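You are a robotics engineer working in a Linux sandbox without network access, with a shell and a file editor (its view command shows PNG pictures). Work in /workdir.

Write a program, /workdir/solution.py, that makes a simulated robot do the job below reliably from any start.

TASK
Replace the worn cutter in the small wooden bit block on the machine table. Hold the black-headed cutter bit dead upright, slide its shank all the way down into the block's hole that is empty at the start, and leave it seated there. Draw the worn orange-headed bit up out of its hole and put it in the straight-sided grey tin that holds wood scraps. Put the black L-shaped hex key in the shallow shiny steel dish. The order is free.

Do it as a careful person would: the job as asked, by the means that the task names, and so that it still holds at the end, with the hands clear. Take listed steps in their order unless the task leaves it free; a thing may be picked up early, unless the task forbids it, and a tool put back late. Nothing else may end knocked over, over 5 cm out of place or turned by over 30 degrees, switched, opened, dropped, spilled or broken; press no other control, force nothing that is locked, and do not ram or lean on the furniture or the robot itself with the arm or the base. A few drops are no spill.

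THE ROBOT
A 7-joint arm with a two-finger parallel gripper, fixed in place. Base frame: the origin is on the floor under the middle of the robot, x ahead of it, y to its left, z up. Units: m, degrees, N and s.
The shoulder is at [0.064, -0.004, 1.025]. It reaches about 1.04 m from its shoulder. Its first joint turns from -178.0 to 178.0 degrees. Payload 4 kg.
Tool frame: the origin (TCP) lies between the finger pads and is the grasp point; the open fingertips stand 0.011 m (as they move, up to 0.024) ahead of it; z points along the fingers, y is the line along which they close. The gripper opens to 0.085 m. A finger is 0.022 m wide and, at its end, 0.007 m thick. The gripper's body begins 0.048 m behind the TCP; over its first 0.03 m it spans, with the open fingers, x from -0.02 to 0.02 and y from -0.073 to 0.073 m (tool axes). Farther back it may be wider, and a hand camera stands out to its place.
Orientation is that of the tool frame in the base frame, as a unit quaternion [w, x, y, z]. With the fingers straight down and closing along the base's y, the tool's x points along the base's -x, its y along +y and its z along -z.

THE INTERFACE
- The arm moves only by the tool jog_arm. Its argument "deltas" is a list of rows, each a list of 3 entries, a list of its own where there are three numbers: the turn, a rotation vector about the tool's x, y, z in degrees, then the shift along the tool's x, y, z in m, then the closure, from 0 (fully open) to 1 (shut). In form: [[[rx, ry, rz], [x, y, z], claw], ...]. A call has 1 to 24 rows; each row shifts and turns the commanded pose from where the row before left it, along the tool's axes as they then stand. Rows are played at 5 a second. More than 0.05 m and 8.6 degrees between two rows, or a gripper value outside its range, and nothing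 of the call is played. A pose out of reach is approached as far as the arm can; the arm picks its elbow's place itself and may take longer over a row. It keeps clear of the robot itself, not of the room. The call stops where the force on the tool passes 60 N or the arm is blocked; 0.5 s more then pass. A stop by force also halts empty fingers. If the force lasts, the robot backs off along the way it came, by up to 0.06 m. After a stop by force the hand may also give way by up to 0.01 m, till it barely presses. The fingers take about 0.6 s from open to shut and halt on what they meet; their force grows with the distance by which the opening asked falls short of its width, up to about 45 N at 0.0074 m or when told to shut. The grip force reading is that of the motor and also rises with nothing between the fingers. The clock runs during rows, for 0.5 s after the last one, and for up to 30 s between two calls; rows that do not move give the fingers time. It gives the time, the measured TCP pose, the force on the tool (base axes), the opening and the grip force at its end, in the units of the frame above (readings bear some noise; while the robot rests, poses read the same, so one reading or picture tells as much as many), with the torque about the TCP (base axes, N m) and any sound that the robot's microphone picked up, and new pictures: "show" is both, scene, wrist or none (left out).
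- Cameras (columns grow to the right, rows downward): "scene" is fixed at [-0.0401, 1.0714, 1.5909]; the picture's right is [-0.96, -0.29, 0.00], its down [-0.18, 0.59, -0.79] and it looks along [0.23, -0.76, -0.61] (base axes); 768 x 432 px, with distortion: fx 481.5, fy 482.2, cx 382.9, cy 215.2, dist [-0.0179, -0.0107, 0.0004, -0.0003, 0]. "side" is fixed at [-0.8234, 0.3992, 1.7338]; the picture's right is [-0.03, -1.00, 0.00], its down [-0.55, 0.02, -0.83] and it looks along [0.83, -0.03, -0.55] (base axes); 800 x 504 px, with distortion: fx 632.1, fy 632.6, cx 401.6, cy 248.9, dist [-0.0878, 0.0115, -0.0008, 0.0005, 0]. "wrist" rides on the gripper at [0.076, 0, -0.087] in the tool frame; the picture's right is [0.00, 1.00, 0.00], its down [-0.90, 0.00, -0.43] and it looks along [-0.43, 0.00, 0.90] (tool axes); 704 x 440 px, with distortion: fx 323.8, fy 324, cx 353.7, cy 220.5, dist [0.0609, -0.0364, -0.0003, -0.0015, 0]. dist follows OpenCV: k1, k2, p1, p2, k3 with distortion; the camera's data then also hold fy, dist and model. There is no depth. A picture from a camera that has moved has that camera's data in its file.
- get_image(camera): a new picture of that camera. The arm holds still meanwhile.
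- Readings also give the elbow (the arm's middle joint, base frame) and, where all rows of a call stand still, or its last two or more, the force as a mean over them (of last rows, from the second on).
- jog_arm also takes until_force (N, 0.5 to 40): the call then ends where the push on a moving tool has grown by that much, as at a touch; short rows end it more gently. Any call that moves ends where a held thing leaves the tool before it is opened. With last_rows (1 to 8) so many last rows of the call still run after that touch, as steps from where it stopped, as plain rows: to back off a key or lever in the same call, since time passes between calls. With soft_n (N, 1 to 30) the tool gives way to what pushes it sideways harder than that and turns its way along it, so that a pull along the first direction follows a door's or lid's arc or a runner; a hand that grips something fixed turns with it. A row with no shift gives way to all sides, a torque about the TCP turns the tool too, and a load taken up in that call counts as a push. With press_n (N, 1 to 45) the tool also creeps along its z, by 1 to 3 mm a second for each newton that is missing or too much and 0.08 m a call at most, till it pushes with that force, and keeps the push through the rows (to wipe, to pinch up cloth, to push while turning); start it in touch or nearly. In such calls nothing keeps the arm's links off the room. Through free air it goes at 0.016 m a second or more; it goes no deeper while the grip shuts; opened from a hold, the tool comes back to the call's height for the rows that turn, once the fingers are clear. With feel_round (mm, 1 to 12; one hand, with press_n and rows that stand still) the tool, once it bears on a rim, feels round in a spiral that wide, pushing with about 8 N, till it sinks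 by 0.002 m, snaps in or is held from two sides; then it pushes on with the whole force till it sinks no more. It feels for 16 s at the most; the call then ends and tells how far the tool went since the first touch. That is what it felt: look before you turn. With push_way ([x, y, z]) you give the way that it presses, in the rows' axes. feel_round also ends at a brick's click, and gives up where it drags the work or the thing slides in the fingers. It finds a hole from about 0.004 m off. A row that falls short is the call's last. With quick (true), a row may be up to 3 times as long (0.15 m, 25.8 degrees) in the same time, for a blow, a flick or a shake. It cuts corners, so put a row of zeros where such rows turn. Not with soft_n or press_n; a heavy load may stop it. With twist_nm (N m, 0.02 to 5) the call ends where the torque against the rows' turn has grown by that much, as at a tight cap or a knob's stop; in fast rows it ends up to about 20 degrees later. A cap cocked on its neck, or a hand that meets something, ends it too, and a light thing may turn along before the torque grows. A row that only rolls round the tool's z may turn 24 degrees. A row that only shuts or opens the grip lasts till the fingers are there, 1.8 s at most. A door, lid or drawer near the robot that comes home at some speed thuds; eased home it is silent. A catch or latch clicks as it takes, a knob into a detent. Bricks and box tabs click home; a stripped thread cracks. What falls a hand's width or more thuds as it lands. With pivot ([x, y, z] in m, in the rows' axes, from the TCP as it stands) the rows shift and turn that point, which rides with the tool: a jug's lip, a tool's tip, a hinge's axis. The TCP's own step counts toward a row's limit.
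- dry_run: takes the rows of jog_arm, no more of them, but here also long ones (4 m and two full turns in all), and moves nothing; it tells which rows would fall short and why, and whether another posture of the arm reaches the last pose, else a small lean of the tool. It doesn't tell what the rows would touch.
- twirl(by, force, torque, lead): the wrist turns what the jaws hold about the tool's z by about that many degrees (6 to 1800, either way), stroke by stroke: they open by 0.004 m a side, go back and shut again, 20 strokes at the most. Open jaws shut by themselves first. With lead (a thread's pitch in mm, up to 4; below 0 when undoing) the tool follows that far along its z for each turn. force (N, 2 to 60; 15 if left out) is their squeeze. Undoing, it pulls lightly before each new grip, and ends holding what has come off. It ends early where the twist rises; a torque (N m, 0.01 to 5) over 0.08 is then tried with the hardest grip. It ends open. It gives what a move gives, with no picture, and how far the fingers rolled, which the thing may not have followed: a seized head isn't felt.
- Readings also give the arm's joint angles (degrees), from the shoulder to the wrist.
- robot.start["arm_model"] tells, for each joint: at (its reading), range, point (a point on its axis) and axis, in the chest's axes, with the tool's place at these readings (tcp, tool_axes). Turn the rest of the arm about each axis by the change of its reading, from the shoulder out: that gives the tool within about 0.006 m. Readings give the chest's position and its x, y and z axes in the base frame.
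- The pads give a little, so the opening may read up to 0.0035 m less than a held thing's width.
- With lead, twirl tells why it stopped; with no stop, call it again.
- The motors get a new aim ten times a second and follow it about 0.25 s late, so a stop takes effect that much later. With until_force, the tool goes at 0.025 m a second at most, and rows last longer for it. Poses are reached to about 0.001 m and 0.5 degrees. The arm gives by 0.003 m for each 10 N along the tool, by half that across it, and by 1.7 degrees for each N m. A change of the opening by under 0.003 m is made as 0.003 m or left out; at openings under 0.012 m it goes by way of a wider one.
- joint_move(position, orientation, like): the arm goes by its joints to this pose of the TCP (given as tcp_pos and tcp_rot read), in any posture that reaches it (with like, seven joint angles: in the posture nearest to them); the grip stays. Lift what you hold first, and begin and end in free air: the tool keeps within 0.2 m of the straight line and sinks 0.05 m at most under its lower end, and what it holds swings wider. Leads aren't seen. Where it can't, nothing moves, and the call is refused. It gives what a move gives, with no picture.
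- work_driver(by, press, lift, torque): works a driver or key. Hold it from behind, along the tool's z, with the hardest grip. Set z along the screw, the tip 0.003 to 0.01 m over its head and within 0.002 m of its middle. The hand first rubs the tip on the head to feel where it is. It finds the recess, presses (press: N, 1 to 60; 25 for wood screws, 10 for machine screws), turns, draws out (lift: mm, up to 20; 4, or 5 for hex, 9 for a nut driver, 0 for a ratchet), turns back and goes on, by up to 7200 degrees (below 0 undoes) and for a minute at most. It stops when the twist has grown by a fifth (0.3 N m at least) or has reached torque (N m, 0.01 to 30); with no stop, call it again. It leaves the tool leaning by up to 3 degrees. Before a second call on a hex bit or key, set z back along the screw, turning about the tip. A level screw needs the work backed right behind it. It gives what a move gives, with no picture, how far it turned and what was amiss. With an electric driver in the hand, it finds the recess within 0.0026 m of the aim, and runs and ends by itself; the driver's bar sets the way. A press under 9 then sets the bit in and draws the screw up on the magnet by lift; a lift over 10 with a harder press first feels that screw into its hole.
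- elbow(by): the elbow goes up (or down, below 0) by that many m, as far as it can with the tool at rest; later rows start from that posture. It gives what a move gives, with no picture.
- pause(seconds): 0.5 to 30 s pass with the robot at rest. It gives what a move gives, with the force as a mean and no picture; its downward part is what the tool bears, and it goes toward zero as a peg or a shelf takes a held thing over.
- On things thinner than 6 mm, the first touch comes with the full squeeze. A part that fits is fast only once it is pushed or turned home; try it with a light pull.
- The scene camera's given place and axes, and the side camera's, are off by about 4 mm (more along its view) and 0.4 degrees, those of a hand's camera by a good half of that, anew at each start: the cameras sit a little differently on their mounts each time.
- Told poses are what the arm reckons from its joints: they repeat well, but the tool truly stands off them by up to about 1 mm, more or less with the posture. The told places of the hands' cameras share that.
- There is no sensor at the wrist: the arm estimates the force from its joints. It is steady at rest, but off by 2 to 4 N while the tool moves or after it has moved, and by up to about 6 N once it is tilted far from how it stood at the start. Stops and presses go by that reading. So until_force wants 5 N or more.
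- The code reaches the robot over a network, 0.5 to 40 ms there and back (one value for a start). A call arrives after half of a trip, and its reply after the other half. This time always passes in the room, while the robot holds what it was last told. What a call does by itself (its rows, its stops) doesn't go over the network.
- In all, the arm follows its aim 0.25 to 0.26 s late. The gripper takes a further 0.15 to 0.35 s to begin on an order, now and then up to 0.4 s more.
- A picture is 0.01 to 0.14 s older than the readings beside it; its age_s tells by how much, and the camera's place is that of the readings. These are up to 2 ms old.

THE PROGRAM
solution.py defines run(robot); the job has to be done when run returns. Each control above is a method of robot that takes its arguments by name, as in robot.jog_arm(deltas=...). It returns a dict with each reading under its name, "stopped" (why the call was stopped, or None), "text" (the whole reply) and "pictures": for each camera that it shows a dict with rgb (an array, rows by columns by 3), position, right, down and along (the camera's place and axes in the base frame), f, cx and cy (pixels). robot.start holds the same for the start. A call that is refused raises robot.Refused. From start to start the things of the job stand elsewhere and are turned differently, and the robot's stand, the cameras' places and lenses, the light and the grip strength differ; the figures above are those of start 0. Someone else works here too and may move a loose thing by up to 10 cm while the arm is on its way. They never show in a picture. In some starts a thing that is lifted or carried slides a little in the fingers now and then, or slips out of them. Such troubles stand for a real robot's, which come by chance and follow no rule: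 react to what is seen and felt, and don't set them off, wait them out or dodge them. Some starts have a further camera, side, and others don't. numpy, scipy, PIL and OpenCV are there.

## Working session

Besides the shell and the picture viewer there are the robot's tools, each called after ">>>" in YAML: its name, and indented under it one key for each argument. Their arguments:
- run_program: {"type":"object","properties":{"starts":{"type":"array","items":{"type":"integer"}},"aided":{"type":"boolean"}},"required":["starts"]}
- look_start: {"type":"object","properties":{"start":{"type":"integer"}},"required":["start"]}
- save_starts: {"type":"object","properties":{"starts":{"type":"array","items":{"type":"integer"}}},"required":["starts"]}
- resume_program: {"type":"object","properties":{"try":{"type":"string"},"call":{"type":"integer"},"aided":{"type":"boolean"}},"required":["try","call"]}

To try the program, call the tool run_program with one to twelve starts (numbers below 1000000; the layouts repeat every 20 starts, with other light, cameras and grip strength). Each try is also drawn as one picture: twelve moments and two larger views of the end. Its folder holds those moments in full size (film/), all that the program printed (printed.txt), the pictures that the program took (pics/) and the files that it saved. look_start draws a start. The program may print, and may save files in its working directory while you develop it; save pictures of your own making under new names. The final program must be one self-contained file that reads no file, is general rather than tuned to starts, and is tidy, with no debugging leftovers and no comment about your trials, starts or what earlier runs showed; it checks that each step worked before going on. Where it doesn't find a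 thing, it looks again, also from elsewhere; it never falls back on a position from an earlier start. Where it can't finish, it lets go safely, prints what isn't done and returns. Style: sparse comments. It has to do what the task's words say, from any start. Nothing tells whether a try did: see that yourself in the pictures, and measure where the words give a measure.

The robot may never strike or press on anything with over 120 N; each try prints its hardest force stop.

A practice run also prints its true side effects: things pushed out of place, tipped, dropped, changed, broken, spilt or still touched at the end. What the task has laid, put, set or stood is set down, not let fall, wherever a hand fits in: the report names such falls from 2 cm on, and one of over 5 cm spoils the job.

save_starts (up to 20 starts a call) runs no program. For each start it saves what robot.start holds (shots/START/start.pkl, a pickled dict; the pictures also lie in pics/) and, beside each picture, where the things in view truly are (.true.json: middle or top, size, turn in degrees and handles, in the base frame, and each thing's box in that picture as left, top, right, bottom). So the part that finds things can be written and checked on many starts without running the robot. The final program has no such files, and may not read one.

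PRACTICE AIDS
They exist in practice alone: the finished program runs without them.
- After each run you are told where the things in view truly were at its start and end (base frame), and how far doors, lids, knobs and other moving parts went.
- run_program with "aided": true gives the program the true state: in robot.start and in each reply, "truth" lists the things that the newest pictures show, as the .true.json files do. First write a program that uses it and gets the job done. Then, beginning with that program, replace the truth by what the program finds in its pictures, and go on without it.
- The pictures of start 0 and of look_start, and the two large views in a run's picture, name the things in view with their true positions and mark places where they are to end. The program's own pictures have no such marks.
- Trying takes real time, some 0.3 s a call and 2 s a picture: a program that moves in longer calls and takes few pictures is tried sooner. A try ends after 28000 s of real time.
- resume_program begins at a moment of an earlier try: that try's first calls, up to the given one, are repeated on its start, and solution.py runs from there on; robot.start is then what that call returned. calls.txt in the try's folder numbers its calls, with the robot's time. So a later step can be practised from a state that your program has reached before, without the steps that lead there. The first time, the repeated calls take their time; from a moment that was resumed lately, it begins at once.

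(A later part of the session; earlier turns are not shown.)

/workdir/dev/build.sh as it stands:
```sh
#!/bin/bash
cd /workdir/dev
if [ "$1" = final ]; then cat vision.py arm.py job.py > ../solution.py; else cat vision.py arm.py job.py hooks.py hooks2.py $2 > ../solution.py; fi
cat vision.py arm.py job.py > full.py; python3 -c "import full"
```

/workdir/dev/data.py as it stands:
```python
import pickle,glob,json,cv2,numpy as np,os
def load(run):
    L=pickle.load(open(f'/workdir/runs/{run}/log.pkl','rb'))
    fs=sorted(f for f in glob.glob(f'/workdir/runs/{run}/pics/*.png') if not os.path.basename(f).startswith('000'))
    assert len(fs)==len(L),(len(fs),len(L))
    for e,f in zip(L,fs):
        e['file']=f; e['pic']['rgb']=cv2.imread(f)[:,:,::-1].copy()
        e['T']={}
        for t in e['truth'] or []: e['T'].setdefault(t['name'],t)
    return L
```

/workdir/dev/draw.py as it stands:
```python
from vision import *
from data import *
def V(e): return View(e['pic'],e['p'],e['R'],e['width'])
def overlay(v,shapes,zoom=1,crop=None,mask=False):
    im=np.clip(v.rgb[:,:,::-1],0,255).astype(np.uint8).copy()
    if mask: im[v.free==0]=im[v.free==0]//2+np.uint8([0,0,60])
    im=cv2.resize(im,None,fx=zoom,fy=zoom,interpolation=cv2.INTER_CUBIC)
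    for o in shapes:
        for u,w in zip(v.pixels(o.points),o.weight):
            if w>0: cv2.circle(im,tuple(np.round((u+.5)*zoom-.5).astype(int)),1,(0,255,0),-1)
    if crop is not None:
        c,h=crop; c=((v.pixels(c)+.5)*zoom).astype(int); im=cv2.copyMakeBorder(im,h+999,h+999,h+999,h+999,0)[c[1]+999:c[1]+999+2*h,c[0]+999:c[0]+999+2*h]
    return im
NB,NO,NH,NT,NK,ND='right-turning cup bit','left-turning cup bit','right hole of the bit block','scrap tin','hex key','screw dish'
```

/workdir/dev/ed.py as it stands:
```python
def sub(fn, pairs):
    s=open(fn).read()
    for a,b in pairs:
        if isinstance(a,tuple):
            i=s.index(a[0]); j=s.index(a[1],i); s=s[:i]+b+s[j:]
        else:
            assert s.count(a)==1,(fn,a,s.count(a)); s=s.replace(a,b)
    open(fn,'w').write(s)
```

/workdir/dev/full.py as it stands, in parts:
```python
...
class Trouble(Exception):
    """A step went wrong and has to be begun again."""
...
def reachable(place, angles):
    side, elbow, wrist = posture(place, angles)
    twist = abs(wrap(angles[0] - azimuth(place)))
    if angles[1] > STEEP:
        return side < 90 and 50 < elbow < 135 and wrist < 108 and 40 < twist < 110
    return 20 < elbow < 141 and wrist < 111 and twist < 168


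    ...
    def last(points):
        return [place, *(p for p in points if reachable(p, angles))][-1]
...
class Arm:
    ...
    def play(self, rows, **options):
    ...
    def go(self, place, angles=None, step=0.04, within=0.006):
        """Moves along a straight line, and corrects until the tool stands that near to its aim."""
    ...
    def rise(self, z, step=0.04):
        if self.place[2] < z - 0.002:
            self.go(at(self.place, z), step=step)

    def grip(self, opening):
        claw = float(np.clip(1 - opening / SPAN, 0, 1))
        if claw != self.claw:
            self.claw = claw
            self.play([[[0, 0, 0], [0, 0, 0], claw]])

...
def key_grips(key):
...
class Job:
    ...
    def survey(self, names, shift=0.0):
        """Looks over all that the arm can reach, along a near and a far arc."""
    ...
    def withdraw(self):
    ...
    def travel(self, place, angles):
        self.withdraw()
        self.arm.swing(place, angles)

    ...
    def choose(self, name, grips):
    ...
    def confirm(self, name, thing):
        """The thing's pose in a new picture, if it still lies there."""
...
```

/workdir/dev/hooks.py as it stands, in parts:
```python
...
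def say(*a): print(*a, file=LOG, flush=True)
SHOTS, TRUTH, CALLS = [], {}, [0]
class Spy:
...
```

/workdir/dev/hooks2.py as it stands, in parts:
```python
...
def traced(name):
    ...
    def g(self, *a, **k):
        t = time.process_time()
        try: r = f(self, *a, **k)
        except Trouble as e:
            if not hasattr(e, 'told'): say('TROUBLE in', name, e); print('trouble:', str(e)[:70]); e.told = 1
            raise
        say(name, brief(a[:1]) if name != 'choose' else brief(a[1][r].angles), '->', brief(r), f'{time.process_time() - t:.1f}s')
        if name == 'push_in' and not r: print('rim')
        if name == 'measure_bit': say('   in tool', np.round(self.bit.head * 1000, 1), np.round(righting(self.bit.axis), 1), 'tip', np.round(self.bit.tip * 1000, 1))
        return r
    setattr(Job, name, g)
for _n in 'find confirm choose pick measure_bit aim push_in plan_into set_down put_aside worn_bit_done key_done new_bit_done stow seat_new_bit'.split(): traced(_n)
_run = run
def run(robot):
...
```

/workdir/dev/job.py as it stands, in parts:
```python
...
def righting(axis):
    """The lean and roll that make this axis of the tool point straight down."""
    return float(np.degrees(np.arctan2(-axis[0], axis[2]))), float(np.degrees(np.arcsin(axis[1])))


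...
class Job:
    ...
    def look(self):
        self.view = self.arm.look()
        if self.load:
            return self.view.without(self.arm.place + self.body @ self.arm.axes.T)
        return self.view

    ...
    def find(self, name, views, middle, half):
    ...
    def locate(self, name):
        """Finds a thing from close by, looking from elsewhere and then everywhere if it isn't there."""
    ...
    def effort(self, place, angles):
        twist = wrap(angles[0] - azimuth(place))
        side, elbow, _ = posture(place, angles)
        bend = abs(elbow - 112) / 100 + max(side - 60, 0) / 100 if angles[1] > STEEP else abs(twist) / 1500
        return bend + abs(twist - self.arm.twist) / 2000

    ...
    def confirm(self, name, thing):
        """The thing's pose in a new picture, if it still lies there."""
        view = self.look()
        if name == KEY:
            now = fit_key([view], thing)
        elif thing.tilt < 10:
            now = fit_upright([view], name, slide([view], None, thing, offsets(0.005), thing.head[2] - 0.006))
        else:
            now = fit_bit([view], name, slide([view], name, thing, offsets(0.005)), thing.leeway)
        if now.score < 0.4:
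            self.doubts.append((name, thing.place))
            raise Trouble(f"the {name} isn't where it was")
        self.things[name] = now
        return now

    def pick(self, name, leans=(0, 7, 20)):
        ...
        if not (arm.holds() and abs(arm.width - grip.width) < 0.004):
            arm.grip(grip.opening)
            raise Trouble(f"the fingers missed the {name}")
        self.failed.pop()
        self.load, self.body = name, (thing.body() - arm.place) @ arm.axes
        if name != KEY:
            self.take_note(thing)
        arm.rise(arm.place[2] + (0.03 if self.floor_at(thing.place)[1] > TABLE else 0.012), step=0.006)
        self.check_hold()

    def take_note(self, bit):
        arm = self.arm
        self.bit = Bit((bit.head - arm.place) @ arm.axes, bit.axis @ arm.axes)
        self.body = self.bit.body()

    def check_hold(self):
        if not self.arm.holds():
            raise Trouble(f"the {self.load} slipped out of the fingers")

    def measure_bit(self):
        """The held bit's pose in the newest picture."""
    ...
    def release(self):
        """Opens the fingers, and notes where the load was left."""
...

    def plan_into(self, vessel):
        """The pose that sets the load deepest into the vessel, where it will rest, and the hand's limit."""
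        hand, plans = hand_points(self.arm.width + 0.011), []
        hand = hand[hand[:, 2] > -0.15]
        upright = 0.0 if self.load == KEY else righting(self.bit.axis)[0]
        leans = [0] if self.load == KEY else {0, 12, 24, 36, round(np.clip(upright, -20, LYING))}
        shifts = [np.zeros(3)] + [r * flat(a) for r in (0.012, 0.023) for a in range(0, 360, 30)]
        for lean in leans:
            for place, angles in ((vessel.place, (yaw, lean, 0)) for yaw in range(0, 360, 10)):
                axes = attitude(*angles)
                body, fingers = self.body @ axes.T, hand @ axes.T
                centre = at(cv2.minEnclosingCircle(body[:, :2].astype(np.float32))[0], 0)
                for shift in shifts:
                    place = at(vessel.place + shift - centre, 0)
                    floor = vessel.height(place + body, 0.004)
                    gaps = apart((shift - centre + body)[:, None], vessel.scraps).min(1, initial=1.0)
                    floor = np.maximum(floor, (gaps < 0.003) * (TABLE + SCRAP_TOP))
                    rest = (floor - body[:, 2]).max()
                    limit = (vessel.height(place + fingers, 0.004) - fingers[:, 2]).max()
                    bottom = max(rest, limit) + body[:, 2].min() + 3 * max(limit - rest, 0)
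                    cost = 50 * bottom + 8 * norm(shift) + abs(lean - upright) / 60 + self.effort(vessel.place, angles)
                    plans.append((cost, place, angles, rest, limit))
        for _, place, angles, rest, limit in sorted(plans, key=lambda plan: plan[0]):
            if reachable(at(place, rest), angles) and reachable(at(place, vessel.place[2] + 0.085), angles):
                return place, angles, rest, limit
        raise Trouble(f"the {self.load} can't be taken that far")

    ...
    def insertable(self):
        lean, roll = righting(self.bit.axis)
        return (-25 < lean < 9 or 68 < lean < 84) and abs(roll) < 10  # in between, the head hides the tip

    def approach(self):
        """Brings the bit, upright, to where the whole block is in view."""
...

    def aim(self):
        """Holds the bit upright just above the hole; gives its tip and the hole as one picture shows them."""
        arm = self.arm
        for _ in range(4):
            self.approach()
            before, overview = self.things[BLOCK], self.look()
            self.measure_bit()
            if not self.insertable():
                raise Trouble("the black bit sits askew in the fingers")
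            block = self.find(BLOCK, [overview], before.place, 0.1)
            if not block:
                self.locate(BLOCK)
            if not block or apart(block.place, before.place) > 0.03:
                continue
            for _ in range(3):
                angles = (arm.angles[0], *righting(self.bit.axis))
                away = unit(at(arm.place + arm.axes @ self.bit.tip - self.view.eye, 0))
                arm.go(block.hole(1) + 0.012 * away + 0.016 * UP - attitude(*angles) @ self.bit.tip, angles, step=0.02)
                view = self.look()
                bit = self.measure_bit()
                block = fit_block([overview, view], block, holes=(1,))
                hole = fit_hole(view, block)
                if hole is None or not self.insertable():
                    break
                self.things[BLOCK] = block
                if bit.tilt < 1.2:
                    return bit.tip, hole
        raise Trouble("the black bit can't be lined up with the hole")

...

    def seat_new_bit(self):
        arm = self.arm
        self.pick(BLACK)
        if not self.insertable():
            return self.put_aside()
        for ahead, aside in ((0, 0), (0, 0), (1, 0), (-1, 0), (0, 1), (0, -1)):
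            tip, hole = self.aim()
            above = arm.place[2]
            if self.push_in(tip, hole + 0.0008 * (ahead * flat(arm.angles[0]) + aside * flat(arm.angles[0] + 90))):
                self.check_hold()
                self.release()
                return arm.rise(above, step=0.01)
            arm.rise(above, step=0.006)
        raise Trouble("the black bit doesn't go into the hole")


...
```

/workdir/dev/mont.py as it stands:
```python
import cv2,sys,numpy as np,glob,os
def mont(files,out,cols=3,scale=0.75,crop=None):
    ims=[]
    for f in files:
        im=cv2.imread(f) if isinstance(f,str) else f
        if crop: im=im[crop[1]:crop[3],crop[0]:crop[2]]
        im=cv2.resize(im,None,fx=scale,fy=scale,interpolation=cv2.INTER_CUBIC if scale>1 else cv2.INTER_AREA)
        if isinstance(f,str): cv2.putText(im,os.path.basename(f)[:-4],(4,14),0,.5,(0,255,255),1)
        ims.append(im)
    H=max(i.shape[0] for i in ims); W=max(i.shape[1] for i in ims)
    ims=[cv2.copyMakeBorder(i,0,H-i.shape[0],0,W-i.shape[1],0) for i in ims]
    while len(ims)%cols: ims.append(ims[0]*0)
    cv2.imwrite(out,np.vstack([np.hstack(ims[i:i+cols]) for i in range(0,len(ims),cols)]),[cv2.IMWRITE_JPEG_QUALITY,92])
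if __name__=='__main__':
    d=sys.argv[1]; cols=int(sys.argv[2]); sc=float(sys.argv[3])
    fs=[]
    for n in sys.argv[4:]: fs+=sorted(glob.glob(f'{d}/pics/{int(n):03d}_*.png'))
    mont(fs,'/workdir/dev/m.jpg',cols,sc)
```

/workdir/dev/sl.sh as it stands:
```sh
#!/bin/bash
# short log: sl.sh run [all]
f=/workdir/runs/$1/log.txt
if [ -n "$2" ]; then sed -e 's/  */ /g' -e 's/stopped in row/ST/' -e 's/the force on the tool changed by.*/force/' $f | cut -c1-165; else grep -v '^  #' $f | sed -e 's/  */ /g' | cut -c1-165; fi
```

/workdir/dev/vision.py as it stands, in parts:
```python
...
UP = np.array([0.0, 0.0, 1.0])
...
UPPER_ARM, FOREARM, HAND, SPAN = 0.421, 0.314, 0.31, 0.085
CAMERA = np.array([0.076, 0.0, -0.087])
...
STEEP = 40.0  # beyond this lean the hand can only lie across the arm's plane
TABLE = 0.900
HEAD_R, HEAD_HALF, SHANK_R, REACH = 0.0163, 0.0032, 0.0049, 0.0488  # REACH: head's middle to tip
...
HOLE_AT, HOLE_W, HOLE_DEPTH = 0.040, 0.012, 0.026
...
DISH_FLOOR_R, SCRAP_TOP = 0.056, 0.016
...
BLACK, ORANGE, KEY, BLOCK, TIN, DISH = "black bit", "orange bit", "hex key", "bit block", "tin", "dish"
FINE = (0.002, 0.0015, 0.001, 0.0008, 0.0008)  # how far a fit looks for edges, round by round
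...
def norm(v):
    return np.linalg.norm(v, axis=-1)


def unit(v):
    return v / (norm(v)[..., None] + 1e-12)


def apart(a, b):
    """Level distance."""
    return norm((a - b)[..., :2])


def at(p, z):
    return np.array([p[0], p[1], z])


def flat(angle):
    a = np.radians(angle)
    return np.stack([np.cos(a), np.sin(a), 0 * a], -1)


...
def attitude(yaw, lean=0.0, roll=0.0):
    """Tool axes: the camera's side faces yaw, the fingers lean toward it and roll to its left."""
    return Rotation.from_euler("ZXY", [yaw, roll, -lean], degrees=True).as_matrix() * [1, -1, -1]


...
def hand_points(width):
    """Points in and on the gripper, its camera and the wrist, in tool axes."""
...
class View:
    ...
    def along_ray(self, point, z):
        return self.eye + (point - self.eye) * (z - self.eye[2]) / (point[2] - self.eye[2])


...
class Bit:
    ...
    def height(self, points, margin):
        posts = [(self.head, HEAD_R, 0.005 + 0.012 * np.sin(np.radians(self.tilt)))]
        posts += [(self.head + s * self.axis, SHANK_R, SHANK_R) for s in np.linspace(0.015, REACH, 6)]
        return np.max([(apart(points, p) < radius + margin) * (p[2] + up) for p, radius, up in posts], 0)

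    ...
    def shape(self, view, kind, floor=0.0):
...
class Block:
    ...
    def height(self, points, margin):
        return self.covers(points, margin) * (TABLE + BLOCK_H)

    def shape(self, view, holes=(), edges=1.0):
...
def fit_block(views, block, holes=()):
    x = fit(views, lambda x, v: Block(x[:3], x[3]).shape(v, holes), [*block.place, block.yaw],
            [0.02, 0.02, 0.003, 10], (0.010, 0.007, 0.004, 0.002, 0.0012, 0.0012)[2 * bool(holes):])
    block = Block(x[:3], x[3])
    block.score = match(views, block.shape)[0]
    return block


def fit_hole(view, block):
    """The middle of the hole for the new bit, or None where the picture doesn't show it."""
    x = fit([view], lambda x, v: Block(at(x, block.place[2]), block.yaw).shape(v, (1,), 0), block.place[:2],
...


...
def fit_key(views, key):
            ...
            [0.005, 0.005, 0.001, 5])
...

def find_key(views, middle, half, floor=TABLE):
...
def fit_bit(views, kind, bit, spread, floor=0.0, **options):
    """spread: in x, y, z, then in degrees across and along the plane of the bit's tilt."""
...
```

```bash
cd /workdir/dev; python3 - <<'E'
from ed import sub
sub('job.py',[
(("    def aim(self):","    def seat_new_bit("),'''    def sight_hole(self, overview):
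        """Touches the block beside the hole, which fixes the tip's height, then sees tip and hole in one picture."""
        arm, block = self.arm, self.things[BLOCK]
        angles = (arm.angles[0], *righting(self.bit.axis))
        axes = attitude(*angles)
        place = block.hole(1) + 0.0135 * unit(at(axes @ (self.bit.tip - CAMERA), 0)) - axes @ self.bit.tip
        if not reachable(place, angles):
            return None
        arm.go(place + 0.016 * UP, angles, step=0.02)
        if not arm.feel(place - 0.016 * UP) or abs(arm.place[2] - place[2]) > 0.011:
            return None
        touch = arm.place[2]
        arm.rise(touch + 0.005)
        view = self.look()
        block = fit_block([overview, view], block, holes=(1,))
        bit = self.measure_bit()
        tip = view.along_ray(bit.tip, block.place[2] + arm.place[2] - touch)
        bit = Bit(view.along_ray(bit.head, tip[2] - REACH * bit.axis[2]), bit.axis)
        bit = fit_bit([view], BLACK, Bit(bit.head, unit(tip - bit.head)), [0.002, 0.002, 0.0001, 3, 3], spans=FINE)
        if bit.score < 0.35 or bit.tilt > 6:
            return None
        self.take_note(bit)
        return fit_hole(view, block)

    def aim(self):
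        """Holds the bit upright next to the hole, and gives the hole's middle."""
        for _ in range(4):
            self.approach()
            before, overview = self.things[BLOCK], self.look()
            self.measure_bit()
            if not self.insertable():
                raise Trouble("the black bit sits askew in the fingers")
            block = self.find(BLOCK, [overview], before.place, 0.1)
            if not block:
                self.locate(BLOCK)
            elif apart(block.place, before.place) < 0.03:
                hole = self.sight_hole(overview)
                if hole is not None:
                    return hole
        raise Trouble("the black bit can't be lined up with the hole")

    def push_in(self, hole):
        """Lowers the tip into the hole; tells whether it went down to the bottom."""
        arm = self.arm
        angles = (arm.angles[0], *righting(self.bit.axis))
        arm.go(hole + 0.009 * UP - attitude(*angles) @ self.bit.tip, angles, step=0.01)
        for gap in (0.0055, 0.002, -0.008):  # each step takes out most of what the one before left over
            entry = hole - arm.axes @ self.bit.tip
            if arm.feel(at(0.7 * entry + 0.3 * arm.place, entry[2] + gap), step=0.0015):
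                break
        if arm.place[2] > entry[2] - 0.003:
            return False
        for force in (6.0, 10.0, 14.0):
            arm.feel(at(arm.place, entry[2] - HOLE_DEPTH - 0.006), force=force)
            if arm.place[2] < entry[2] - HOLE_DEPTH + 0.002:
                return True
        return False

'''),
(("            tip, hole = self.aim()\n","                self.check_hold()\n                self.release()\n                return arm.rise(above"),'''            hole = self.aim()
            above = arm.place[2] + 0.01
            if self.push_in(hole + 0.0008 * (ahead * flat(arm.angles[0]) + aside * flat(arm.angles[0] + 90))):
'''),
(("    def plan_into(","        for _, place, angles, rest, limit in sorted"),'''    def plan_into(self, vessel):
        """The pose that sets the load deepest into the vessel, the height where it will rest, and the hand's limit."""
        hand, plans = hand_points(self.arm.width + 0.011), []
        hand = hand[hand[:, 2] > -0.15]
        slants = [(0, 0), (12, 0)]
        if self.load != KEY:
            upright = np.clip(righting(self.bit.axis)[0], 0, 36)
            slants = [(upright + more, roll) for more in (0, -12, 12) for roll in (0, -12, 12)] + [(0, 0), (24, 0)]
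        shifts = [np.zeros(3)] + [r * flat(a) for r in (0.007, 0.014) for a in range(0, 360, 45)]
        for (rank, slant), yaw in product(enumerate(slants), range(0, 360, 15)):
            angles = (yaw, *slant)
            if slant[0] > STEEP or not reachable(vessel.place + 0.07 * UP, angles):
                continue
            axes = attitude(*angles)
            body, fingers = self.body @ axes.T, hand @ axes.T
            centre = at(cv2.minEnclosingCircle(body[:, :2].astype(np.float32))[0], 0)
            for shift in shifts:
                place = at(vessel.place + shift - centre, 0)
                gaps = apart((shift - centre + body)[:, None], vessel.scraps).min(1, initial=1.0)
                floor = np.maximum(vessel.height(place + body, 0.004), (gaps < 0.003) * (TABLE + SCRAP_TOP))
                rest = (floor - body[:, 2]).max()
                limit = (vessel.height(place + fingers, 0.004) - fingers[:, 2]).max()
                bottom = max(rest, limit) + body[:, 2].min() + 3 * max(limit - rest, 0)
                cost = 50 * bottom + 8 * norm(shift) + 0.1 * bool(rank) + self.effort(vessel.place, angles)
                plans.append((cost + 2 * (self.load == KEY) * rank, place, angles, rest, limit))
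'''),
("        self.things[name] = now\n        return now","        now.place[2] = thing.place[2]\n        self.things[name] = now\n        return now"),
])
sub('hooks2.py',[("'find confirm","'sight_hole find confirm"),("        if name == 'measure_bit':","        if name in ('measure_bit', 'sight_hole'):"),
("_run = run","""_feel = Arm.feel
def feel(self, place, *a, **k):
    import sys
    r = _feel(self, place, *a, **k); f = sys._getframe(1)
    if f.f_code.co_name == 'push_in': say('   tip-hole', np.round((self.place + self.axes @ f.f_locals['self'].bit.tip - f.f_locals['hole']) * 1000, 1))
    return r
Arm.feel = feel
_run = run""")])
E
./sl.sh 011_start12 all | awk '/key_done/{f=1} f' | sed 's/<g//g; s/ j \[[^]]*\]//' | grep -v "look\[\|^find (dish\|key_done\| J \[" | head -70;  ./sl.sh 011_start10 all | grep -B8 -A8 "held thing left" | sed 's/<g//g; s/ j \[[^]]*\]//' | head -30
```

```text
find (hex key) -> Key[0.4976 0.3286 0.9025] y79 s0.84 0.2s
choose (78.5384,0,0) -> 0 0.0s
 #82 t122 1 [0.4685 0.307 1.0791] [37. 12.1 0.2] w 0.0851 F [2.2, -0.8, -0.6] 
 #84 t127 7 [0.4794 0.322 0.958 ] [78.6 0.1 -0.1] w 0.0851 F [3.3, 0.8, 0.6] 
confirm (hex key) -> Key[0.4997 0.3288 0.9029] y79 s0.91 0.0s
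 #86 t129 1 [0.4795 0.322 0.9584] [78.6 0.1 -0.1] w 0.0203 F [3.2, 0.9, 0.5] 
 #87 t130 2 [0.4816 0.3225 0.9582] [78.6 0.1 -0.1] w 0.0203 F [1.5, 0.9, 0.4] 
 #88 t132 7F [0.4814 0.3226 0.9323] [78.6 0.1 -0.1] w 0.0203 F [2.2, 0.4, 0.2] 
 #89 t134 7F [0.4811 0.3223 0.9244] [78.6 0.1 -0.1] w 0.0206 F [-1.4, -0.3, 1.4] ST 7: force
 #90 t135 1 [0.4813 0.3224 0.9244] [78.6 0.1 -0.1] w 0.0203 F [-1.0, -0.1, 2.7] 
 #91 t136 1 [0.4806 0.3227 0.9241] [78.6 0.2 0. ] w 0.0 F [-1.2, 0.7, 2.9] 
 #92 t137 1 [0.4822 0.3214 0.9245] [78.6 -0. 0. ] w 0.0199 F [0.2, -0.4, 3.3] 
TROUBLE in pick the fingers missed the hex key
 #93 t139 7 [0.4809 0.3225 1.0789] [78.6 0.2 0. ] w 0.0199 F [0.5, 1.2, 0.6] 
 truth hex key [0.488, 0.405, 0.902] -101.0 0
find (hex key) -> Key[0.4896 0.402 0.9029] y79 s0.83 0.2s
choose (79.0988,0,0) -> 0 0.0s
 #98 t146 1 [0.4702 0.3074 1.0792] [36.8 11.9 -0.1] w 0.0851 F [1.7, -0.1, -1.5] 
 #100 t150 7 [0.4716 0.3951 0.9589] [79. 0.2 0.3] w 0.0851 F [0.2, -0.3, 0.3] 
confirm (hex key) -> Key[0.4917 0.4023 0.9028] y79 s0.90 0.0s
 #102 t152 1 [0.4716 0.3951 0.9592] [79. 0.2 0.3] w 0.0199 F [0.2, -0.4, 0.4] 
 #103 t153 2 [0.4735 0.396 0.9592] [79.4 -0.2 -0. ] w 0.0199 F [0.3, -0.9, 0.4] 
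 #104 t155 7F [0.4738 0.3953 0.9315] [79.4 -0.2 -0. ] w 0.0199 F [0.9, 1.2, 0.1] 
 #105 t157 7F [0.4734 0.3951 0.9243] [79.4 -0.2 -0. ] w 0.0199 F [-0.2, 1.0, 1.2] ST 7: force
 #106 t157 1 [0.4734 0.3951 0.9243] [79.4 -0.2 -0. ] w 0.0199 F [-0.3, 1.0, 2.9] 
 #107 t159 1 [0.4733 0.3952 0.9244] [79.4 -0. 0. ] w 0.0063 F [0.9, 1.1, 2.7] 
 #108 t161 6 [0.4738 0.3951 0.9349] [79.4 -0.1 0.1] w 0.0063 F [0.2, 1.7, -0.4] 
pick (hex key) -> None 0.3s
plan_into (Round[0.5888 0.227 0.9357] s0.69) -> ([0.5715 0.2364 0. ],(30,0,0),0.9284,0.9279) 0.1s
 #109 t162 6 [0.4737 0.3949 0.9734] [79.4 -0. 0. ] w 0.0 F [2.4, 0.3, -1.9] ST 5: the held thing left the tool; the commanded pose is 
TROUBLE in stow ST 5: the held thing left the tool; the commanded pose is now the measured one
 #110 t163 1 [0.4738 0.3949 0.9735] [79.4 -0. 0. ] w 0.0109 F [2.4, 0.3, -2.0] 
 #111 t165 6 [0.4736 0.3948 1.0802] [79.4 -0. 0. ] w 0.0109 F [-0.7, -0.2, -0.7] 
 truth hex key [0.505, 0.405, 0.902] -97.0 0
find (hex key) -> Key[0.5057 0.4024 0.9027] y83 s0.83 0.2s
choose (83.0836,0,0) -> 0 0.0s
 #116 t172 1 [0.4524 0.3686 1.0793] [43.2 12. 0.1] w 0.0851 F [0.8, 0.7, 0.2] 
 #118 t177 7 [0.4881 0.3946 0.9582] [83. 0.1 0.1] w 0.0851 F [-1.4, 0.8, -0.1] 
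confirm (hex key) -> Key[0.5082 0.4027 0.9031] y83 s0.91 0.0s
 #120 t179 1 [0.4881 0.3945 0.9585] [83. 0.1 0.1] w 0.0196 F [-1.4, 0.9, -0.1] 
 #121 t180 2 [0.4906 0.3955 0.9588] [83.1 -0.2 -0.1] w 0.0196 F [-0.5, 0.5, -0.1] 
 #122 t182 7F [0.4907 0.3947 0.9316] [83. -0.4 -0.1] w 0.0196 F [-0.3, 0.3, 0.1] 
 #123 t184 7F [0.491 0.3946 0.9244] [83.1 -0.4 -0.1] w 0.0196 F [1.2, 1.2, 0.6] ST 7: force
 #124 t185 1 [0.491 0.3947 0.9244] [83.1 -0.2 -0.1] w 0.0196 F [1.5, 1.6, 1.7] 
 #125 t186 1 [0.4909 0.395 0.9245] [83.1 -0.2 -0.1] w 0.0063 F [1.8, 2.0, 1.4] 
 #126 t187 6 [0.4906 0.3942 0.9349] [83.1 -0.2 -0.1] w 0.0 F [1.3, 1.6, 0.1] ST 5: the held thing left the tool; the commanded pose is 
TROUBLE in pick ST 5: the held thing left the tool; the commanded pose is now the measured one
 #127 t188 1 [0.4906 0.3941 0.9351] [83. -0.2 -0.1] w 0.0109 F [1.3, 1.7, 0.1] 
 #128 t190 7 [0.4908 0.3937 1.0799] [83. -0.2 -0.1] w 0.0109 F [0.2, 1.5, 0.0] 
 truth hex key [0.51, 0.404, 0.902] -96.0 0
find (hex key) -> Key[0.511 0.4016 0.9028] y84 s0.84 0.2s
choose (84.4787,0,0) -> 0 0.0s
 #133 t197 1 [0.4681 0.3681 1.0793] [42. 12. -0.2] w 0.0847 F [1.3, -1.2, -0.2] 
 #135 t202 7 [0.4933 0.3931 0.958 ] [84.8 -0.3 0.2] w 0.0847 F [1.8, 0.2, -1.2] 
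confirm (hex key) -> Key[0.5135 0.4019 0.9031] y85 s0.91 0.0s
 #137 t203 1 [0.4933 0.3931 0.9582] [84.8 -0.3 0.2] w 0.0199 F [1.8, 0.3, -1.1] 
 #138 t204 2 [0.4965 0.3935 0.9591] [84.5 0.2 0. ] w 0.0199 F [1.1, 0.7, -1.2] 
 #139 t206 7F [0.4958 0.3931 0.9319] [84.5 0.2 0. ] w 0.0199 F [1.0, 0.7, -0.9] 
 #140 t208 7F [0.4959 0.3942 0.9243] [84.5 0.2 0. ] w 0.0199 F [0.3, 0.6, 0.1] ST 7: force
 #141 t209 1 [0.4959 0.3943 0.9243] [84.5 0.2 0. ] w 0.0199 F [0.7, 0.9, 1.3] 
 #142 t210 1 [0.4956 0.3944 0.9245] [84.5 0.2 0. ] w 0.0063 F [0.5, 1.3, 2.0] 
 #143 t212 6 [0.4958 0.3939 0.9355] [84.5 0.2 0. ] w 0.0063 F [-0.4, 1.7, -1.8] 
pick (hex key) -> None 0.4s
plan_into (Round[0.589 0.2268 0.9356] s0.67) -> ([0.5726 0.2371 0. ],(30,0,0),0.9283,0.9279) 0.1s
 #144 t214 6 [0.4961 0.3935 0.9744] [84.5 0.2 0. ] w 0.0063 F [0.6, 1.0, -0.8] 
 #145 t216 10 [0.5719 0.2373 0.9806] [30. -0. 0.] w 0.0063 F [1.1, 1.5, -0.5] 
 truth hex key [0.59, 0.229, 0.959] -150.0 0
 #147 t217 2 [0.575 0.2382 0.9804] [30.1 0.1 -0. ] w 0.0063 F [-0.1, 0.0, -0.4] 
 #148 t219 8F [0.5751 0.238 0.9448] [30.1 0.1 -0. ] w 0.0063 F [1.0, 1.5, -3.4] 
 #149 t222 10F [0.576 0.2382 0.9327] [30.1 0.3 -0.1] w 0.0 F [1.7, -0.5, 6.1] ST 10: force
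 #84 t134 8F [0.4439 0.1502 0.9292] [68.9 -0.2 -0.1] w 0.0198 F [0.4, -1.2, -0.5] 
 #85 t136 7F [0.4437 0.15 0.924 ] [68.9 -0.1 -0.1] w 0.0198 F [0.2, 0.2, 0.7] ST 5: force
 #86 t136 1 [0.4437 0.1499 0.924 ] [68.9 -0.1 -0.1] w 0.0198 F [0.1, -0.1, 2.4] 
 #87 t138 1 [0.4436 0.1501 0.9241] [68.9 -0.1 -0.1] w 0.0061 F [0.2, -0.3, 3.1] 
 #88 t139 6 [0.4434 0.1501 0.9348] [68.9 -0.1 -0.1] w 0.0061 F [1.6, -0.6, -1.4] 
pick (hex key) -> None 0.3s
plan_into (Round[ 0.399 -0.1575 0.9345] s0.75) -> ([ 0.3955 -0.1392 0. ],(340,0,0),0.9304,0.9279) 0.1s
 #89 t141 6 [0.4431 0.15 0.9766] [68.9 -0.1 -0.1] w 0.0061 F [1.5, 1.7, -0.1] 
 #90 t143 15 [0.4255 0.0407 0.9779] [35.4 0.5 -0. ] w 0.0 F [1.5, -0.3, 1.3] ST 6: the held thing left the tool; the commanded pose is 
TROUBLE in stow ST 6: the held thing left the tool; the commanded pose is now the measured one
 #91 t144 1 [0.4254 0.0406 0.9781] [35.4 0.5 -0. ] w 0.0106 F [1.2, -0.8, 1.2] 
 #92 t145 6 [0.4254 0.0405 1.0807] [35.4 0.5 -0. ] w 0.0106 F [1.8, -0.4, -0.8] 
 #93 t148 J [ 0.3668 -0.1422 1.0787] [-25.2 12. 0.1] w 0.0106 F [1.3, 0.4, 0.8] 
 #94 look[23] look<look_around<locate<key_done
 truth hex key [0.411, 0.137, 0.902] 173.0 180
find (dish) -> Round[ 0.3991 -0.1576 0.9348] s0.69 0.0s
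key_done () -> False 0.1s
 #95 t151 J [0.3913 0.0335 1.0785] [ 5.6 11.9 -0.2] w 0.0106 F [0.4, -0.6, 0.1] 
```

```bash
cd /workdir/dev; cat > exp2.py <<'E'

def run(robot):
    robot = Spy(robot); job = Job(robot); arm = job.arm
    job.survey([BLOCK, DISH, KEY])
    out = []
    for n in range(9):
        deeper, ask = [(0.001, 0), (0.003, 0), (0.001, 0.004)][n % 3]
        try:
            key = job.locate(KEY); gs = key_grips(key); i = job.choose(KEY, gs); g = gs[i]
            arm.grip(SPAN); job.travel(at(g.place, 1.05), g.angles); arm.go(at(g.place, .958), g.angles)
            key = job.confirm(KEY, key); g = key_grips(key)[i]
            arm.grip(.02); arm.go(at(g.place, .935), g.angles, within=.001)
            arm.feel(g.place - .005 * UP)
            arm.play([[[0, 0, 0], [0, 0, deeper], arm.claw]])
            arm.grip(ask); w = arm.width; p = arm.place.copy(); say('VARIANT', deeper, ask, w, robot.last['gripper_force'])
            res = 'ok'
            for k, d in enumerate([(0, 0, .012), (0, 0, .045), (.03, 0, .045), (-.03, 0, .045), (0, 0, .045), (0, 0, .006)]):
                try: arm.go(p + d, step=.015 if k else .006)
                except Trouble: res = f'slip{k}'; break
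                if arm.width < .002: res = f'gone{k}'; break
                if k in (0, 4):
                    arm.look(); t = TRUTH.get('hex key'); say('  key', t['centre'], t['tilt'], 'below tcp', round(arm.place[2] - t['centre'][2], 4))
            out.append(f'{"ABC"[n % 3]}:{w}:{res}')
            if res == 'ok': arm.feel(p)
            arm.grip(.02); job.withdraw()
        except Trouble as e:
            out.append('T'); job.withdraw()
    print(*out)
E
./build.sh dev exp2.py
```

```text
(no output)
```

>>> run_program:
  starts: [12,10,1]
  aided: true

```text
start 12: the program ran to its end; ended at 205 s after 136 calls; force stops 0; side effects: none; picture: runs/012_start12/film.png
truly, at the start (base frame, m): right-turning cup bit middle [0.452, 0.528, 0.927], turned 35.0 degrees; right hole of the bit block top [0.3, 0.506, 0.906], turned -45.0 degrees; left-turning cup bit middle [0.244, 0.562, 0.933], turned -45.0 degrees; scrap tin middle [0.095, 0.688, 0.935], turned -1.0 degrees; hex key middle [0.496, 0.331, 0.902], turned -102.0 degrees; screw dish middle [0.59, 0.23, 0.918], turned -45.0 degrees; bit block middle [0.272, 0.534, 0.916], turned -45.0 degrees; hinge arm middle [0.665, 0.391, 0.94], turned to -0.0 degrees (shut 0.0, open 100.0); cup hinge middle [0.677, 0.405, 0.91], turned -43.0 degrees; hinge arm middle [0.723, 0.333, 0.94], turned to -0.0 degrees (shut 0.0, open 100.0)
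truly, at the end (base frame, m): right-turning cup bit middle [0.452, 0.528, 0.927], turned 35.0 degrees; right hole of the bit block top [0.3, 0.506, 0.906], turned -45.0 degrees; left-turning cup bit middle [0.244, 0.562, 0.933], turned -45.0 degrees; scrap tin middle [0.095, 0.688, 0.935], turned -1.0 degrees; hex key middle [0.566, 0.332, 0.902], turned -103.0 degrees; screw dish middle [0.593, 0.226, 0.918], turned -46.0 degrees; hinge arm middle [0.665, 0.391, 0.94], turned to -0.0 degrees (shut 0.0, open 100.0); hinge arm middle [0.723, 0.333, 0.94], turned to -0.0 degrees (shut 0.0, open 100.0); cup hinge middle [0.677, 0.405, 0.91], turned -43.0 degrees; hinge arm middle [0.72, 0.446, 0.94], turned to -0.0 degrees (shut 0.0, open 100.0); cup hinge middle [0.737, 0.345, 0.91], turned -48.0 degrees; hinge arm middle [0.779, 0.388, 0.94], turned to -0.0 degrees (shut 0.0, open 100.0); cup hinge middle [0.732, 0.46, 0.91], turned -41.0 degrees; hinge tray middle [0.771, 0.439, 0.914], turned -45.0 degrees; cup hinge middle [0.792, 0.401, 0.91], turned -45.0 degrees; hinge arm middle [0.774, 0.503, 0.94], turned to -0.0 degrees (shut 0.0, open 100.0)
truly, parts that move: hinge arm turns from 0 (shut) to 100 (open) degrees: -0 at the start, -0 to -0 on the way, -0 at the end; hinge arm turns from 0 (shut) to 100 (open) degrees: -0 at the start, -0 to -0 on the way, -0 at the end; third depth wheel turns from 0 (shut) to 180 (open) degrees: 180 at the start, 180 to 180 on the way, 180 at the end; drill head slides from 0 (shut) to 192 (open) mm: -0 at the start, -0 to -0 on the way, -0 at the end; drill bit turns from 0 (shut) to 360 (open) degrees: 0 at the start, 0 to 0 on the way, 0 at the end; hinge arm turns from 0 (shut) to 100 (open) degrees: -0 at the start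, -0 to -0 on the way, -0 at the end; hinge arm turns from 0 (shut) to 100 (open) degrees: -0 at the start, -0 to -0 on the way, -0 at the end; hinge arm turns from 0 (shut) to 100 (open) degrees: -0 at the start, -0 to -0 on the way, -0 at the end
trouble: the hex key isn't where it was
trouble: the hex key isn't where it was
trouble: the hex key isn't where it was
A:0.0063:slip1 B:0.0063:slip1 T T T C:0.0059:slip1 A:0.0059:ok B:0.0059:slip1 C:0.0059:slip0

start 10: the program ran to its end; ended at 241 s after 167 calls; force stops 0; side effects: none; picture: runs/012_start10/film.png
truly, at the start (base frame, m): right-turning cup bit middle [0.268, 0.059, 0.927], turned -155.0 degrees; right hole of the bit block top [0.37, 0.209, 0.906], turned -90.0 degrees; left-turning cup bit middle [0.37, 0.289, 0.933], turned -90.0 degrees; scrap tin middle [0.413, 0.475, 0.935], turned -17.0 degrees; hex key middle [0.459, 0.152, 0.902], turned -111.0 degrees; screw dish middle [0.397, -0.157, 0.918], turned 57.0 degrees; bit block middle [0.37, 0.249, 0.916], turned -90.0 degrees; scrap block middle [0.435, 0.464, 0.91], turned -97.0 degrees; scrap block middle [0.413, 0.475, 0.91], turned -105.0 degrees; scrap block middle [0.391, 0.486, 0.91], turned -113.0 degrees; bored door panel middle [0.64, 0.134, 0.909], turned -89.0 degrees; emergency stop button middle [0.783, 0.23, 1.09], slid to 0.0 (shut 0.0, open 0.012); mains switch middle [0.8, 0.235, 1.175], turned to 90.0 degrees (shut 0.0, open 90.0); drill head switch middle [0.799, 0.305, 1.085], turned to 0.0 degrees (shut 0.0, open 90.0); door panel middle [0.644, 0.526, 0.963], turned -90.0 degrees; air valve lever middle [0.787, 0.108, 1.12], turned to 90.0 degrees (shut 0.0, open 90.0)
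truly, at the end (base frame, m): right-turning cup bit middle [0.268, 0.059, 0.927], turned -155.0 degrees; right hole of the bit block top [0.37, 0.209, 0.906], turned -90.0 degrees; left-turning cup bit middle [0.37, 0.289, 0.933], turned -90.0 degrees; scrap tin middle [0.413, 0.475, 0.935], turned -17.0 degrees; hex key middle [0.488, 0.225, 0.902], turned -85.0 degrees; screw dish middle [0.397, -0.157, 0.918], turned 57.0 degrees; bit block middle [0.37, 0.249, 0.916], turned -90.0 degrees; bored door panel middle [0.64, 0.134, 0.909], turned -89.0 degrees; scrap block middle [0.435, 0.464, 0.91], turned -97.0 degrees; emergency stop button middle [0.783, 0.23, 1.09], slid to 0.0 (shut 0.0, open 0.012); scrap block middle [0.413, 0.475, 0.91], turned -105.0 degrees; scrap block middle [0.391, 0.486, 0.91], turned -113.0 degrees; air valve lever middle [0.787, 0.108, 1.12], turned to 90.0 degrees (shut 0.0, open 90.0); drill head switch middle [0.799, 0.305, 1.085], turned to 0.0 degrees (shut 0.0, open 90.0); mains switch middle [0.8, 0.235, 1.175], turned to 90.0 degrees (shut 0.0, open 90.0); second head switch middle [0.799, 0.365, 1.085], turned to 90.0 degrees (shut 0.0, open 90.0)
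truly, parts that move: emergency stop button slides from 0 (shut) to 12 (open) mm: 0 at the start, 0 to 0 on the way, 0 at the end; mains switch turns from 0 (shut) to 90 (open) degrees: 90 at the start, 90 to 90 on the way, 90 at the end; drill head switch turns from 0 (shut) to 90 (open) degrees: 0 at the start, 0 to 0 on the way, 0 at the end; air valve lever turns from 0 (shut) to 90 (open) degrees: 90 at the start, 90 to 90 on the way, 90 at the end; hinge arm turns from 0 (shut) to 100 (open) degrees: -0 at the start, -0 to -0 on the way, -0 at the end; hinge arm turns from 0 (shut) to 100 (open) degrees: -0 at the start, -0 to -0 on the way, -0 at the end; hinge arm turns from 0 (shut) to 100 (open) degrees: -0 at the start, -0 to -0 on the way, -0 at the end; hinge arm turns from 0 (shut) to 100 (open) degrees: -0 at the start, -0 to -0 on the way, -0 at the end
trouble: the hex key isn't where it was
A:0.0061:slip0 T C:0.0057:ok A:0.0061:ok B:0.0061:slip1 C:0.0061:slip1 A:0.0057:slip1 B:0.0061:slip1 C:0.0061:ok

start 1: the program ran to its end; ended at 300 s after 201 calls; force stops 0; side effects: none; picture: runs/012_start1/film.png
truly, at the start (base frame, m): right-turning cup bit middle [0.394, 0.314, 0.927], turned 127.0 degrees; right hole of the bit block top [0.288, 0.447, 0.906], turned -45.0 degrees; left-turning cup bit middle [0.232, 0.504, 0.933], turned -45.0 degrees; scrap tin middle [0.061, 0.689, 0.935], turned -74.0 degrees; hex key middle [0.449, 0.384, 0.902], turned 165.0 degrees; screw dish middle [0.495, 0.174, 0.918], turned -41.0 degrees; bit block middle [0.26, 0.475, 0.916], turned -45.0 degrees
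truly, at the end (base frame, m): right-turning cup bit middle [0.394, 0.314, 0.927], turned 127.0 degrees; right hole of the bit block top [0.288, 0.447, 0.906], turned -45.0 degrees; left-turning cup bit middle [0.232, 0.504, 0.933], turned -45.0 degrees; scrap tin middle [0.061, 0.689, 0.935], turned -74.0 degrees; hex key middle [0.405, 0.428, 0.902], turned 160.0 degrees; screw dish middle [0.495, 0.174, 0.918], turned -41.0 degrees; bit block middle [0.26, 0.475, 0.916], turned -45.0 degrees; bored door panel middle [0.532, 0.585, 0.909], turned -44.0 degrees; hinge arm middle [0.653, 0.333, 0.94], turned to -0.0 degrees (shut 0.0, open 100.0); cup hinge middle [0.665, 0.346, 0.91], turned -43.0 degrees; air valve lever middle [0.656, 0.669, 1.12], turned to 90.0 degrees (shut 0.0, open 90.0); hinge arm middle [0.708, 0.387, 0.94], turned to -0.0 degrees (shut 0.0, open 100.0); emergency stop button middle [0.568, 0.752, 1.09], slid to 0.0 (shut 0.0, open 0.012); cup hinge middle [0.72, 0.401, 0.91], turned -41.0 degrees; mains switch middle [0.576, 0.767, 1.175], turned to 90.0 degrees (shut 0.0, open 90.0); hinge arm middle [0.711, 0.274, 0.94], turned to -0.0 degrees (shut 0.0, open 100.0)
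truly, parts that move: hinge arm turns from 0 (shut) to 100 (open) degrees: -0 at the start, -0 to -0 on the way, -0 at the end; hinge arm turns from 0 (shut) to 100 (open) degrees: -0 at the start, -0 to -0 on the way, -0 at the end; drill head slides from 0 (shut) to 192 (open) mm: -0 at the start, -0 to -0 on the way, -0 at the end; drill bit turns from 0 (shut) to 360 (open) degrees: 0 at the start, 0 to 0 on the way, 0 at the end; third depth wheel turns from 0 (shut) to 180 (open) degrees: 180 at the start, 180 to 180 on the way, 180 at the end; hinge arm turns from 0 (shut) to 100 (open) degrees: -0 at the start, -0 to -0 on the way, -0 at the end; hinge arm turns from 0 (shut) to 100 (open) degrees: -0 at the start, -0 to -0 on the way, -0 at the end; hinge arm turns from 0 (shut) to 100 (open) degrees: -0 at the start, -0 to -0 on the way, -0 at the end
trouble: the hex key isn't where it was
T B:0.0059:ok C:0.0059:ok A:0.0059:ok B:0.0059:ok C:0.0059:ok A:0.0059:ok B:0.0059:ok C:0.0059:ok
```

```bash
cd /workdir/dev; for r in 012_start10 012_start12; do ./sl.sh $r all | grep -A5 "^VARIANT" | grep "VARIANT\|#.* w \| key \[" | sed 's/ j \[[^]]*\]//; s/\[[^]]* [^]]* \([0-9.]*\) *\] \[[^]]*\] w/z \1 w/; s/; the comm.*//' | tr '\n' ';' | sed 's/VARIANT/\nV/g; s/the held thing left the tool/LEFT/g; s/ F \[[^]]*\]//g'; done; echo; ./sl.sh 012_start12 | grep -B4 TROUBLE | cut -c1-100 | head -24; ./sl.sh 011_start9 all | grep -B5 "LEFT\|held thing left" | head -7 | cut -c1-120
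```

```text
V 0.001 0 0.0061 33.3; #29 t45 6 z 0.9353 w 0.0 ST 6: LEFT; #30 t46 1 z 0.9353 w 0.0201 ; #31 t48 7 z 1.0802 w 0.0201 ; #32 t51 J z 1.0789 w 0.0201 ;
V 0.001 0.004 0.0057 33.1; #49 t76 6 z 0.9347 w 0.0057 ; truth hex key [0.456, 0.21, 0.913] -110.0 0; key [0.456, 0.21, 0.913] 0 below tcp 0.0217; #51 t77 6 z 0.9693 w 0.0053 ;
V 0.001 0 0.0061 33.4; #71 t106 6 z 0.9349 w 0.0061 ; truth hex key [0.457, 0.21, 0.913] -110.0 0; key [0.457, 0.21, 0.913] 0 below tcp 0.0219; #73 t108 6 z 0.9693 w 0.0061 ;
V 0.003 0 0.0061 33.0; #93 t136 6 z 0.9332 w 0.0061 ; truth hex key [0.457, 0.209, 0.912] -110.0 0; key [0.457, 0.209, 0.912] 0 below tcp 0.0212; #95 t138 6 z 0.9695 w 0.0 ST 6: LEFT;
V 0.001 0.004 0.0061 33.4; #109 t159 6 z 0.9349 w 0.0061 ; truth hex key [0.465, 0.214, 0.913] -100.0 0; key [0.465, 0.214, 0.913] 0 below tcp 0.0219; #111 t161 6 z 0.9698 w 0.0034 ST 6: LEFT;
V 0.001 0 0.0057 33.3; #125 t181 6 z 0.9348 w 0.0057 ; truth hex key [0.451, 0.222, 0.911] -95.0 3; key [0.451, 0.222, 0.911] 3 below tcp 0.0238; #127 t183 6 z 0.9697 w 0.0 ST 6: LEFT;
V 0.003 0 0.0061 33.1; #141 t203 6 z 0.9332 w 0.0061 ; truth hex key [0.487, 0.224, 0.911] -85.0 0; key [0.487, 0.224, 0.911] 0 below tcp 0.0222; #143 t205 6 z 0.9671 w 0.0 ST 5: LEFT;
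V 0.001 0.004 0.0061 33.4; #157 t228 6 z 0.9352 w 0.0061 ; truth hex key [0.488, 0.224, 0.913] -86.0 0; key [0.488, 0.224, 0.913] 0 below tcp 0.0222; #159 t230 6 z 0.9691 w 0.0061 ;
V 0.001 0 0.0063 35.0; #30 t45 6 z 0.9353 w 0.0063 ; truth hex key [0.499, 0.33, 0.913] -102.0 0; key [0.499, 0.33, 0.913] 0 below tcp 0.0223; #32 t46 6 z 0.9666 w 0.0 ST 5: LEFT;
V 0.003 0 0.0063 35.4; #46 t68 6 z 0.9324 w 0.0063 ; truth hex key [0.526, 0.33, 0.911] -95.0 0; key [0.526, 0.33, 0.911] 0 below tcp 0.0214; #48 t69 6 z 0.9708 w 0.0 ST 6: LEFT;
V 0.001 0.004 0.0059 35.4; #80 t124 6 z 0.9354 w 0.0059 ; truth hex key [0.552, 0.337, 0.913] -94.0 0; key [0.552, 0.337, 0.913] 0 below tcp 0.0224; #82 t126 6 z 0.9698 w 0.0035 ST 6: LEFT;
V 0.001 0 0.0059 34.8; #96 t147 6 z 0.9353 w 0.0059 ; truth hex key [0.549, 0.335, 0.913] -104.0 0; key [0.549, 0.335, 0.913] 0 below tcp 0.0223; #98 t149 6 z 0.9695 w 0.0059 ;
V 0.003 0 0.0059 35.3; #118 t179 6 z 0.9332 w 0.0059 ; truth hex key [0.552, 0.334, 0.912] -105.0 3; key [0.552, 0.334, 0.912] 3 below tcp 0.0212; #120 t181 6 z 0.9682 w 0.0 ST 5: LEFT;
V 0.001 0.004 0.0059 35.1; #134 t202 6 z 0.9349 w 0.0 ST 6: LEFT; #135 t203 1 z 0.9349 w 0.0199 ; #136 t204 7 z 1.0794 w 0.0199 ;
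 key [0.526, 0.33, 0.911] 0 below tcp 0.0214
 truth hex key [0.549, 0.337, 0.902] -94.0 0
find (hex key) -> Key[0.5495 0.3347 0.9027] y86 s0.80 0.2s
choose (85.8494,0,0) -> 4 0.0s
TROUBLE in confirm the hex key isn't where it was
find (hex key) -> Key[0.5494 0.3344 0.9028] y86 s0.82 0.2s
choose (85.7106,0,0) -> 4 0.0s
TROUBLE in confirm the hex key isn't where it was
find (hex key) -> Key[0.5496 0.3347 0.9027] y86 s0.81 0.2s
choose (85.7688,0,0) -> 4 0.0s
TROUBLE in confirm the hex key isn't where it was
 #188 t318 2 [0.4538 0.3107 0.9588] [21.4 -0. -0.1] w 0.0204 j [ 43 30 7 83 -4 68 -14] F [0.3, 2.4, 0.9] 
 #189 t320 8F [0.4525 0.3115 0.9291] [21.8 0.1 0.1] w 0.0204 j [ 42 32 7 86 -4 63 -13] F [0.4, 1.9, 1.3] 
 #190 t322 7F [0.4533 0.3115 0.9242] [21.8 0.1 0.1] w 0.0204 j [ 42 32 7 86 -4 62 -13] F [0.8, 1.6, 2.3] ST 6: force
 #191 t322 1 [0.4533 0.3115 0.9242] [21.8 0.1 0.1] w 0.0204 j [ 42 32 7 86 -4 62 -13] F [1.0, 1.9, 3.5] 
 #192 t324 1 [0.4536 0.3113 0.9244] [21.8 0.1 0.1] w 0.006 j [ 42 32 7 86 -4 62 -13] F [0.9, 0.8, 3.9] 
 #193 t325 6 [0.453 0.3118 0.9338] [21.8 0.1 0.1] w 0.0 j [ 42 31 7 85 -4 63 -13] F [-0.1, 0.8, 0.1] ST 5: the held thin
TROUBLE in pick ST 5: the held thing left the tool; the commanded pose is now the measured one
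```

```bash
cd /workdir/dev; python3 - <<'E'
from draw import *
from mont import mont
L=load('012_start12')
idx=[i for i,e in enumerate(L) if 'confirm' in e['tag']]
ims=[]
for i in idx[2:4]:
    v=V(L[i]); k0=find_key([V(L[i-1])],np.array([.55,.33,.9]),.17); k=fit_key([v],k0); print(k0,k)
    ims.append(overlay(v,[k.shape(v)],mask=True))
mont(ims,'m.jpg',2,1.0)
E
```

```text
Key(corner=array([0.52969913, 0.29002582, 0.9027221 ]), yaw=np.float64(85.83635994367887), hand=np.float64(-1.0), score=np.float64(0.8122260181145264)) Key(corner=array([0.52851272, 0.29045986, 0.90240303]), yaw=np.float64(85.84970175449445), hand=np.float64(-1.0), score=np.float64(0.1875554855924898))
Key(corner=array([0.52954748, 0.28979981, 0.90272822]), yaw=np.float64(85.72338377135742), hand=np.float64(-1.0), score=np.float64(0.8227763573183401)) Key(corner=array([0.52866854, 0.29059255, 0.90249373]), yaw=np.float64(85.98361401579717), hand=np.float64(-1.0), score=np.float64(0.13817832163693408))
```

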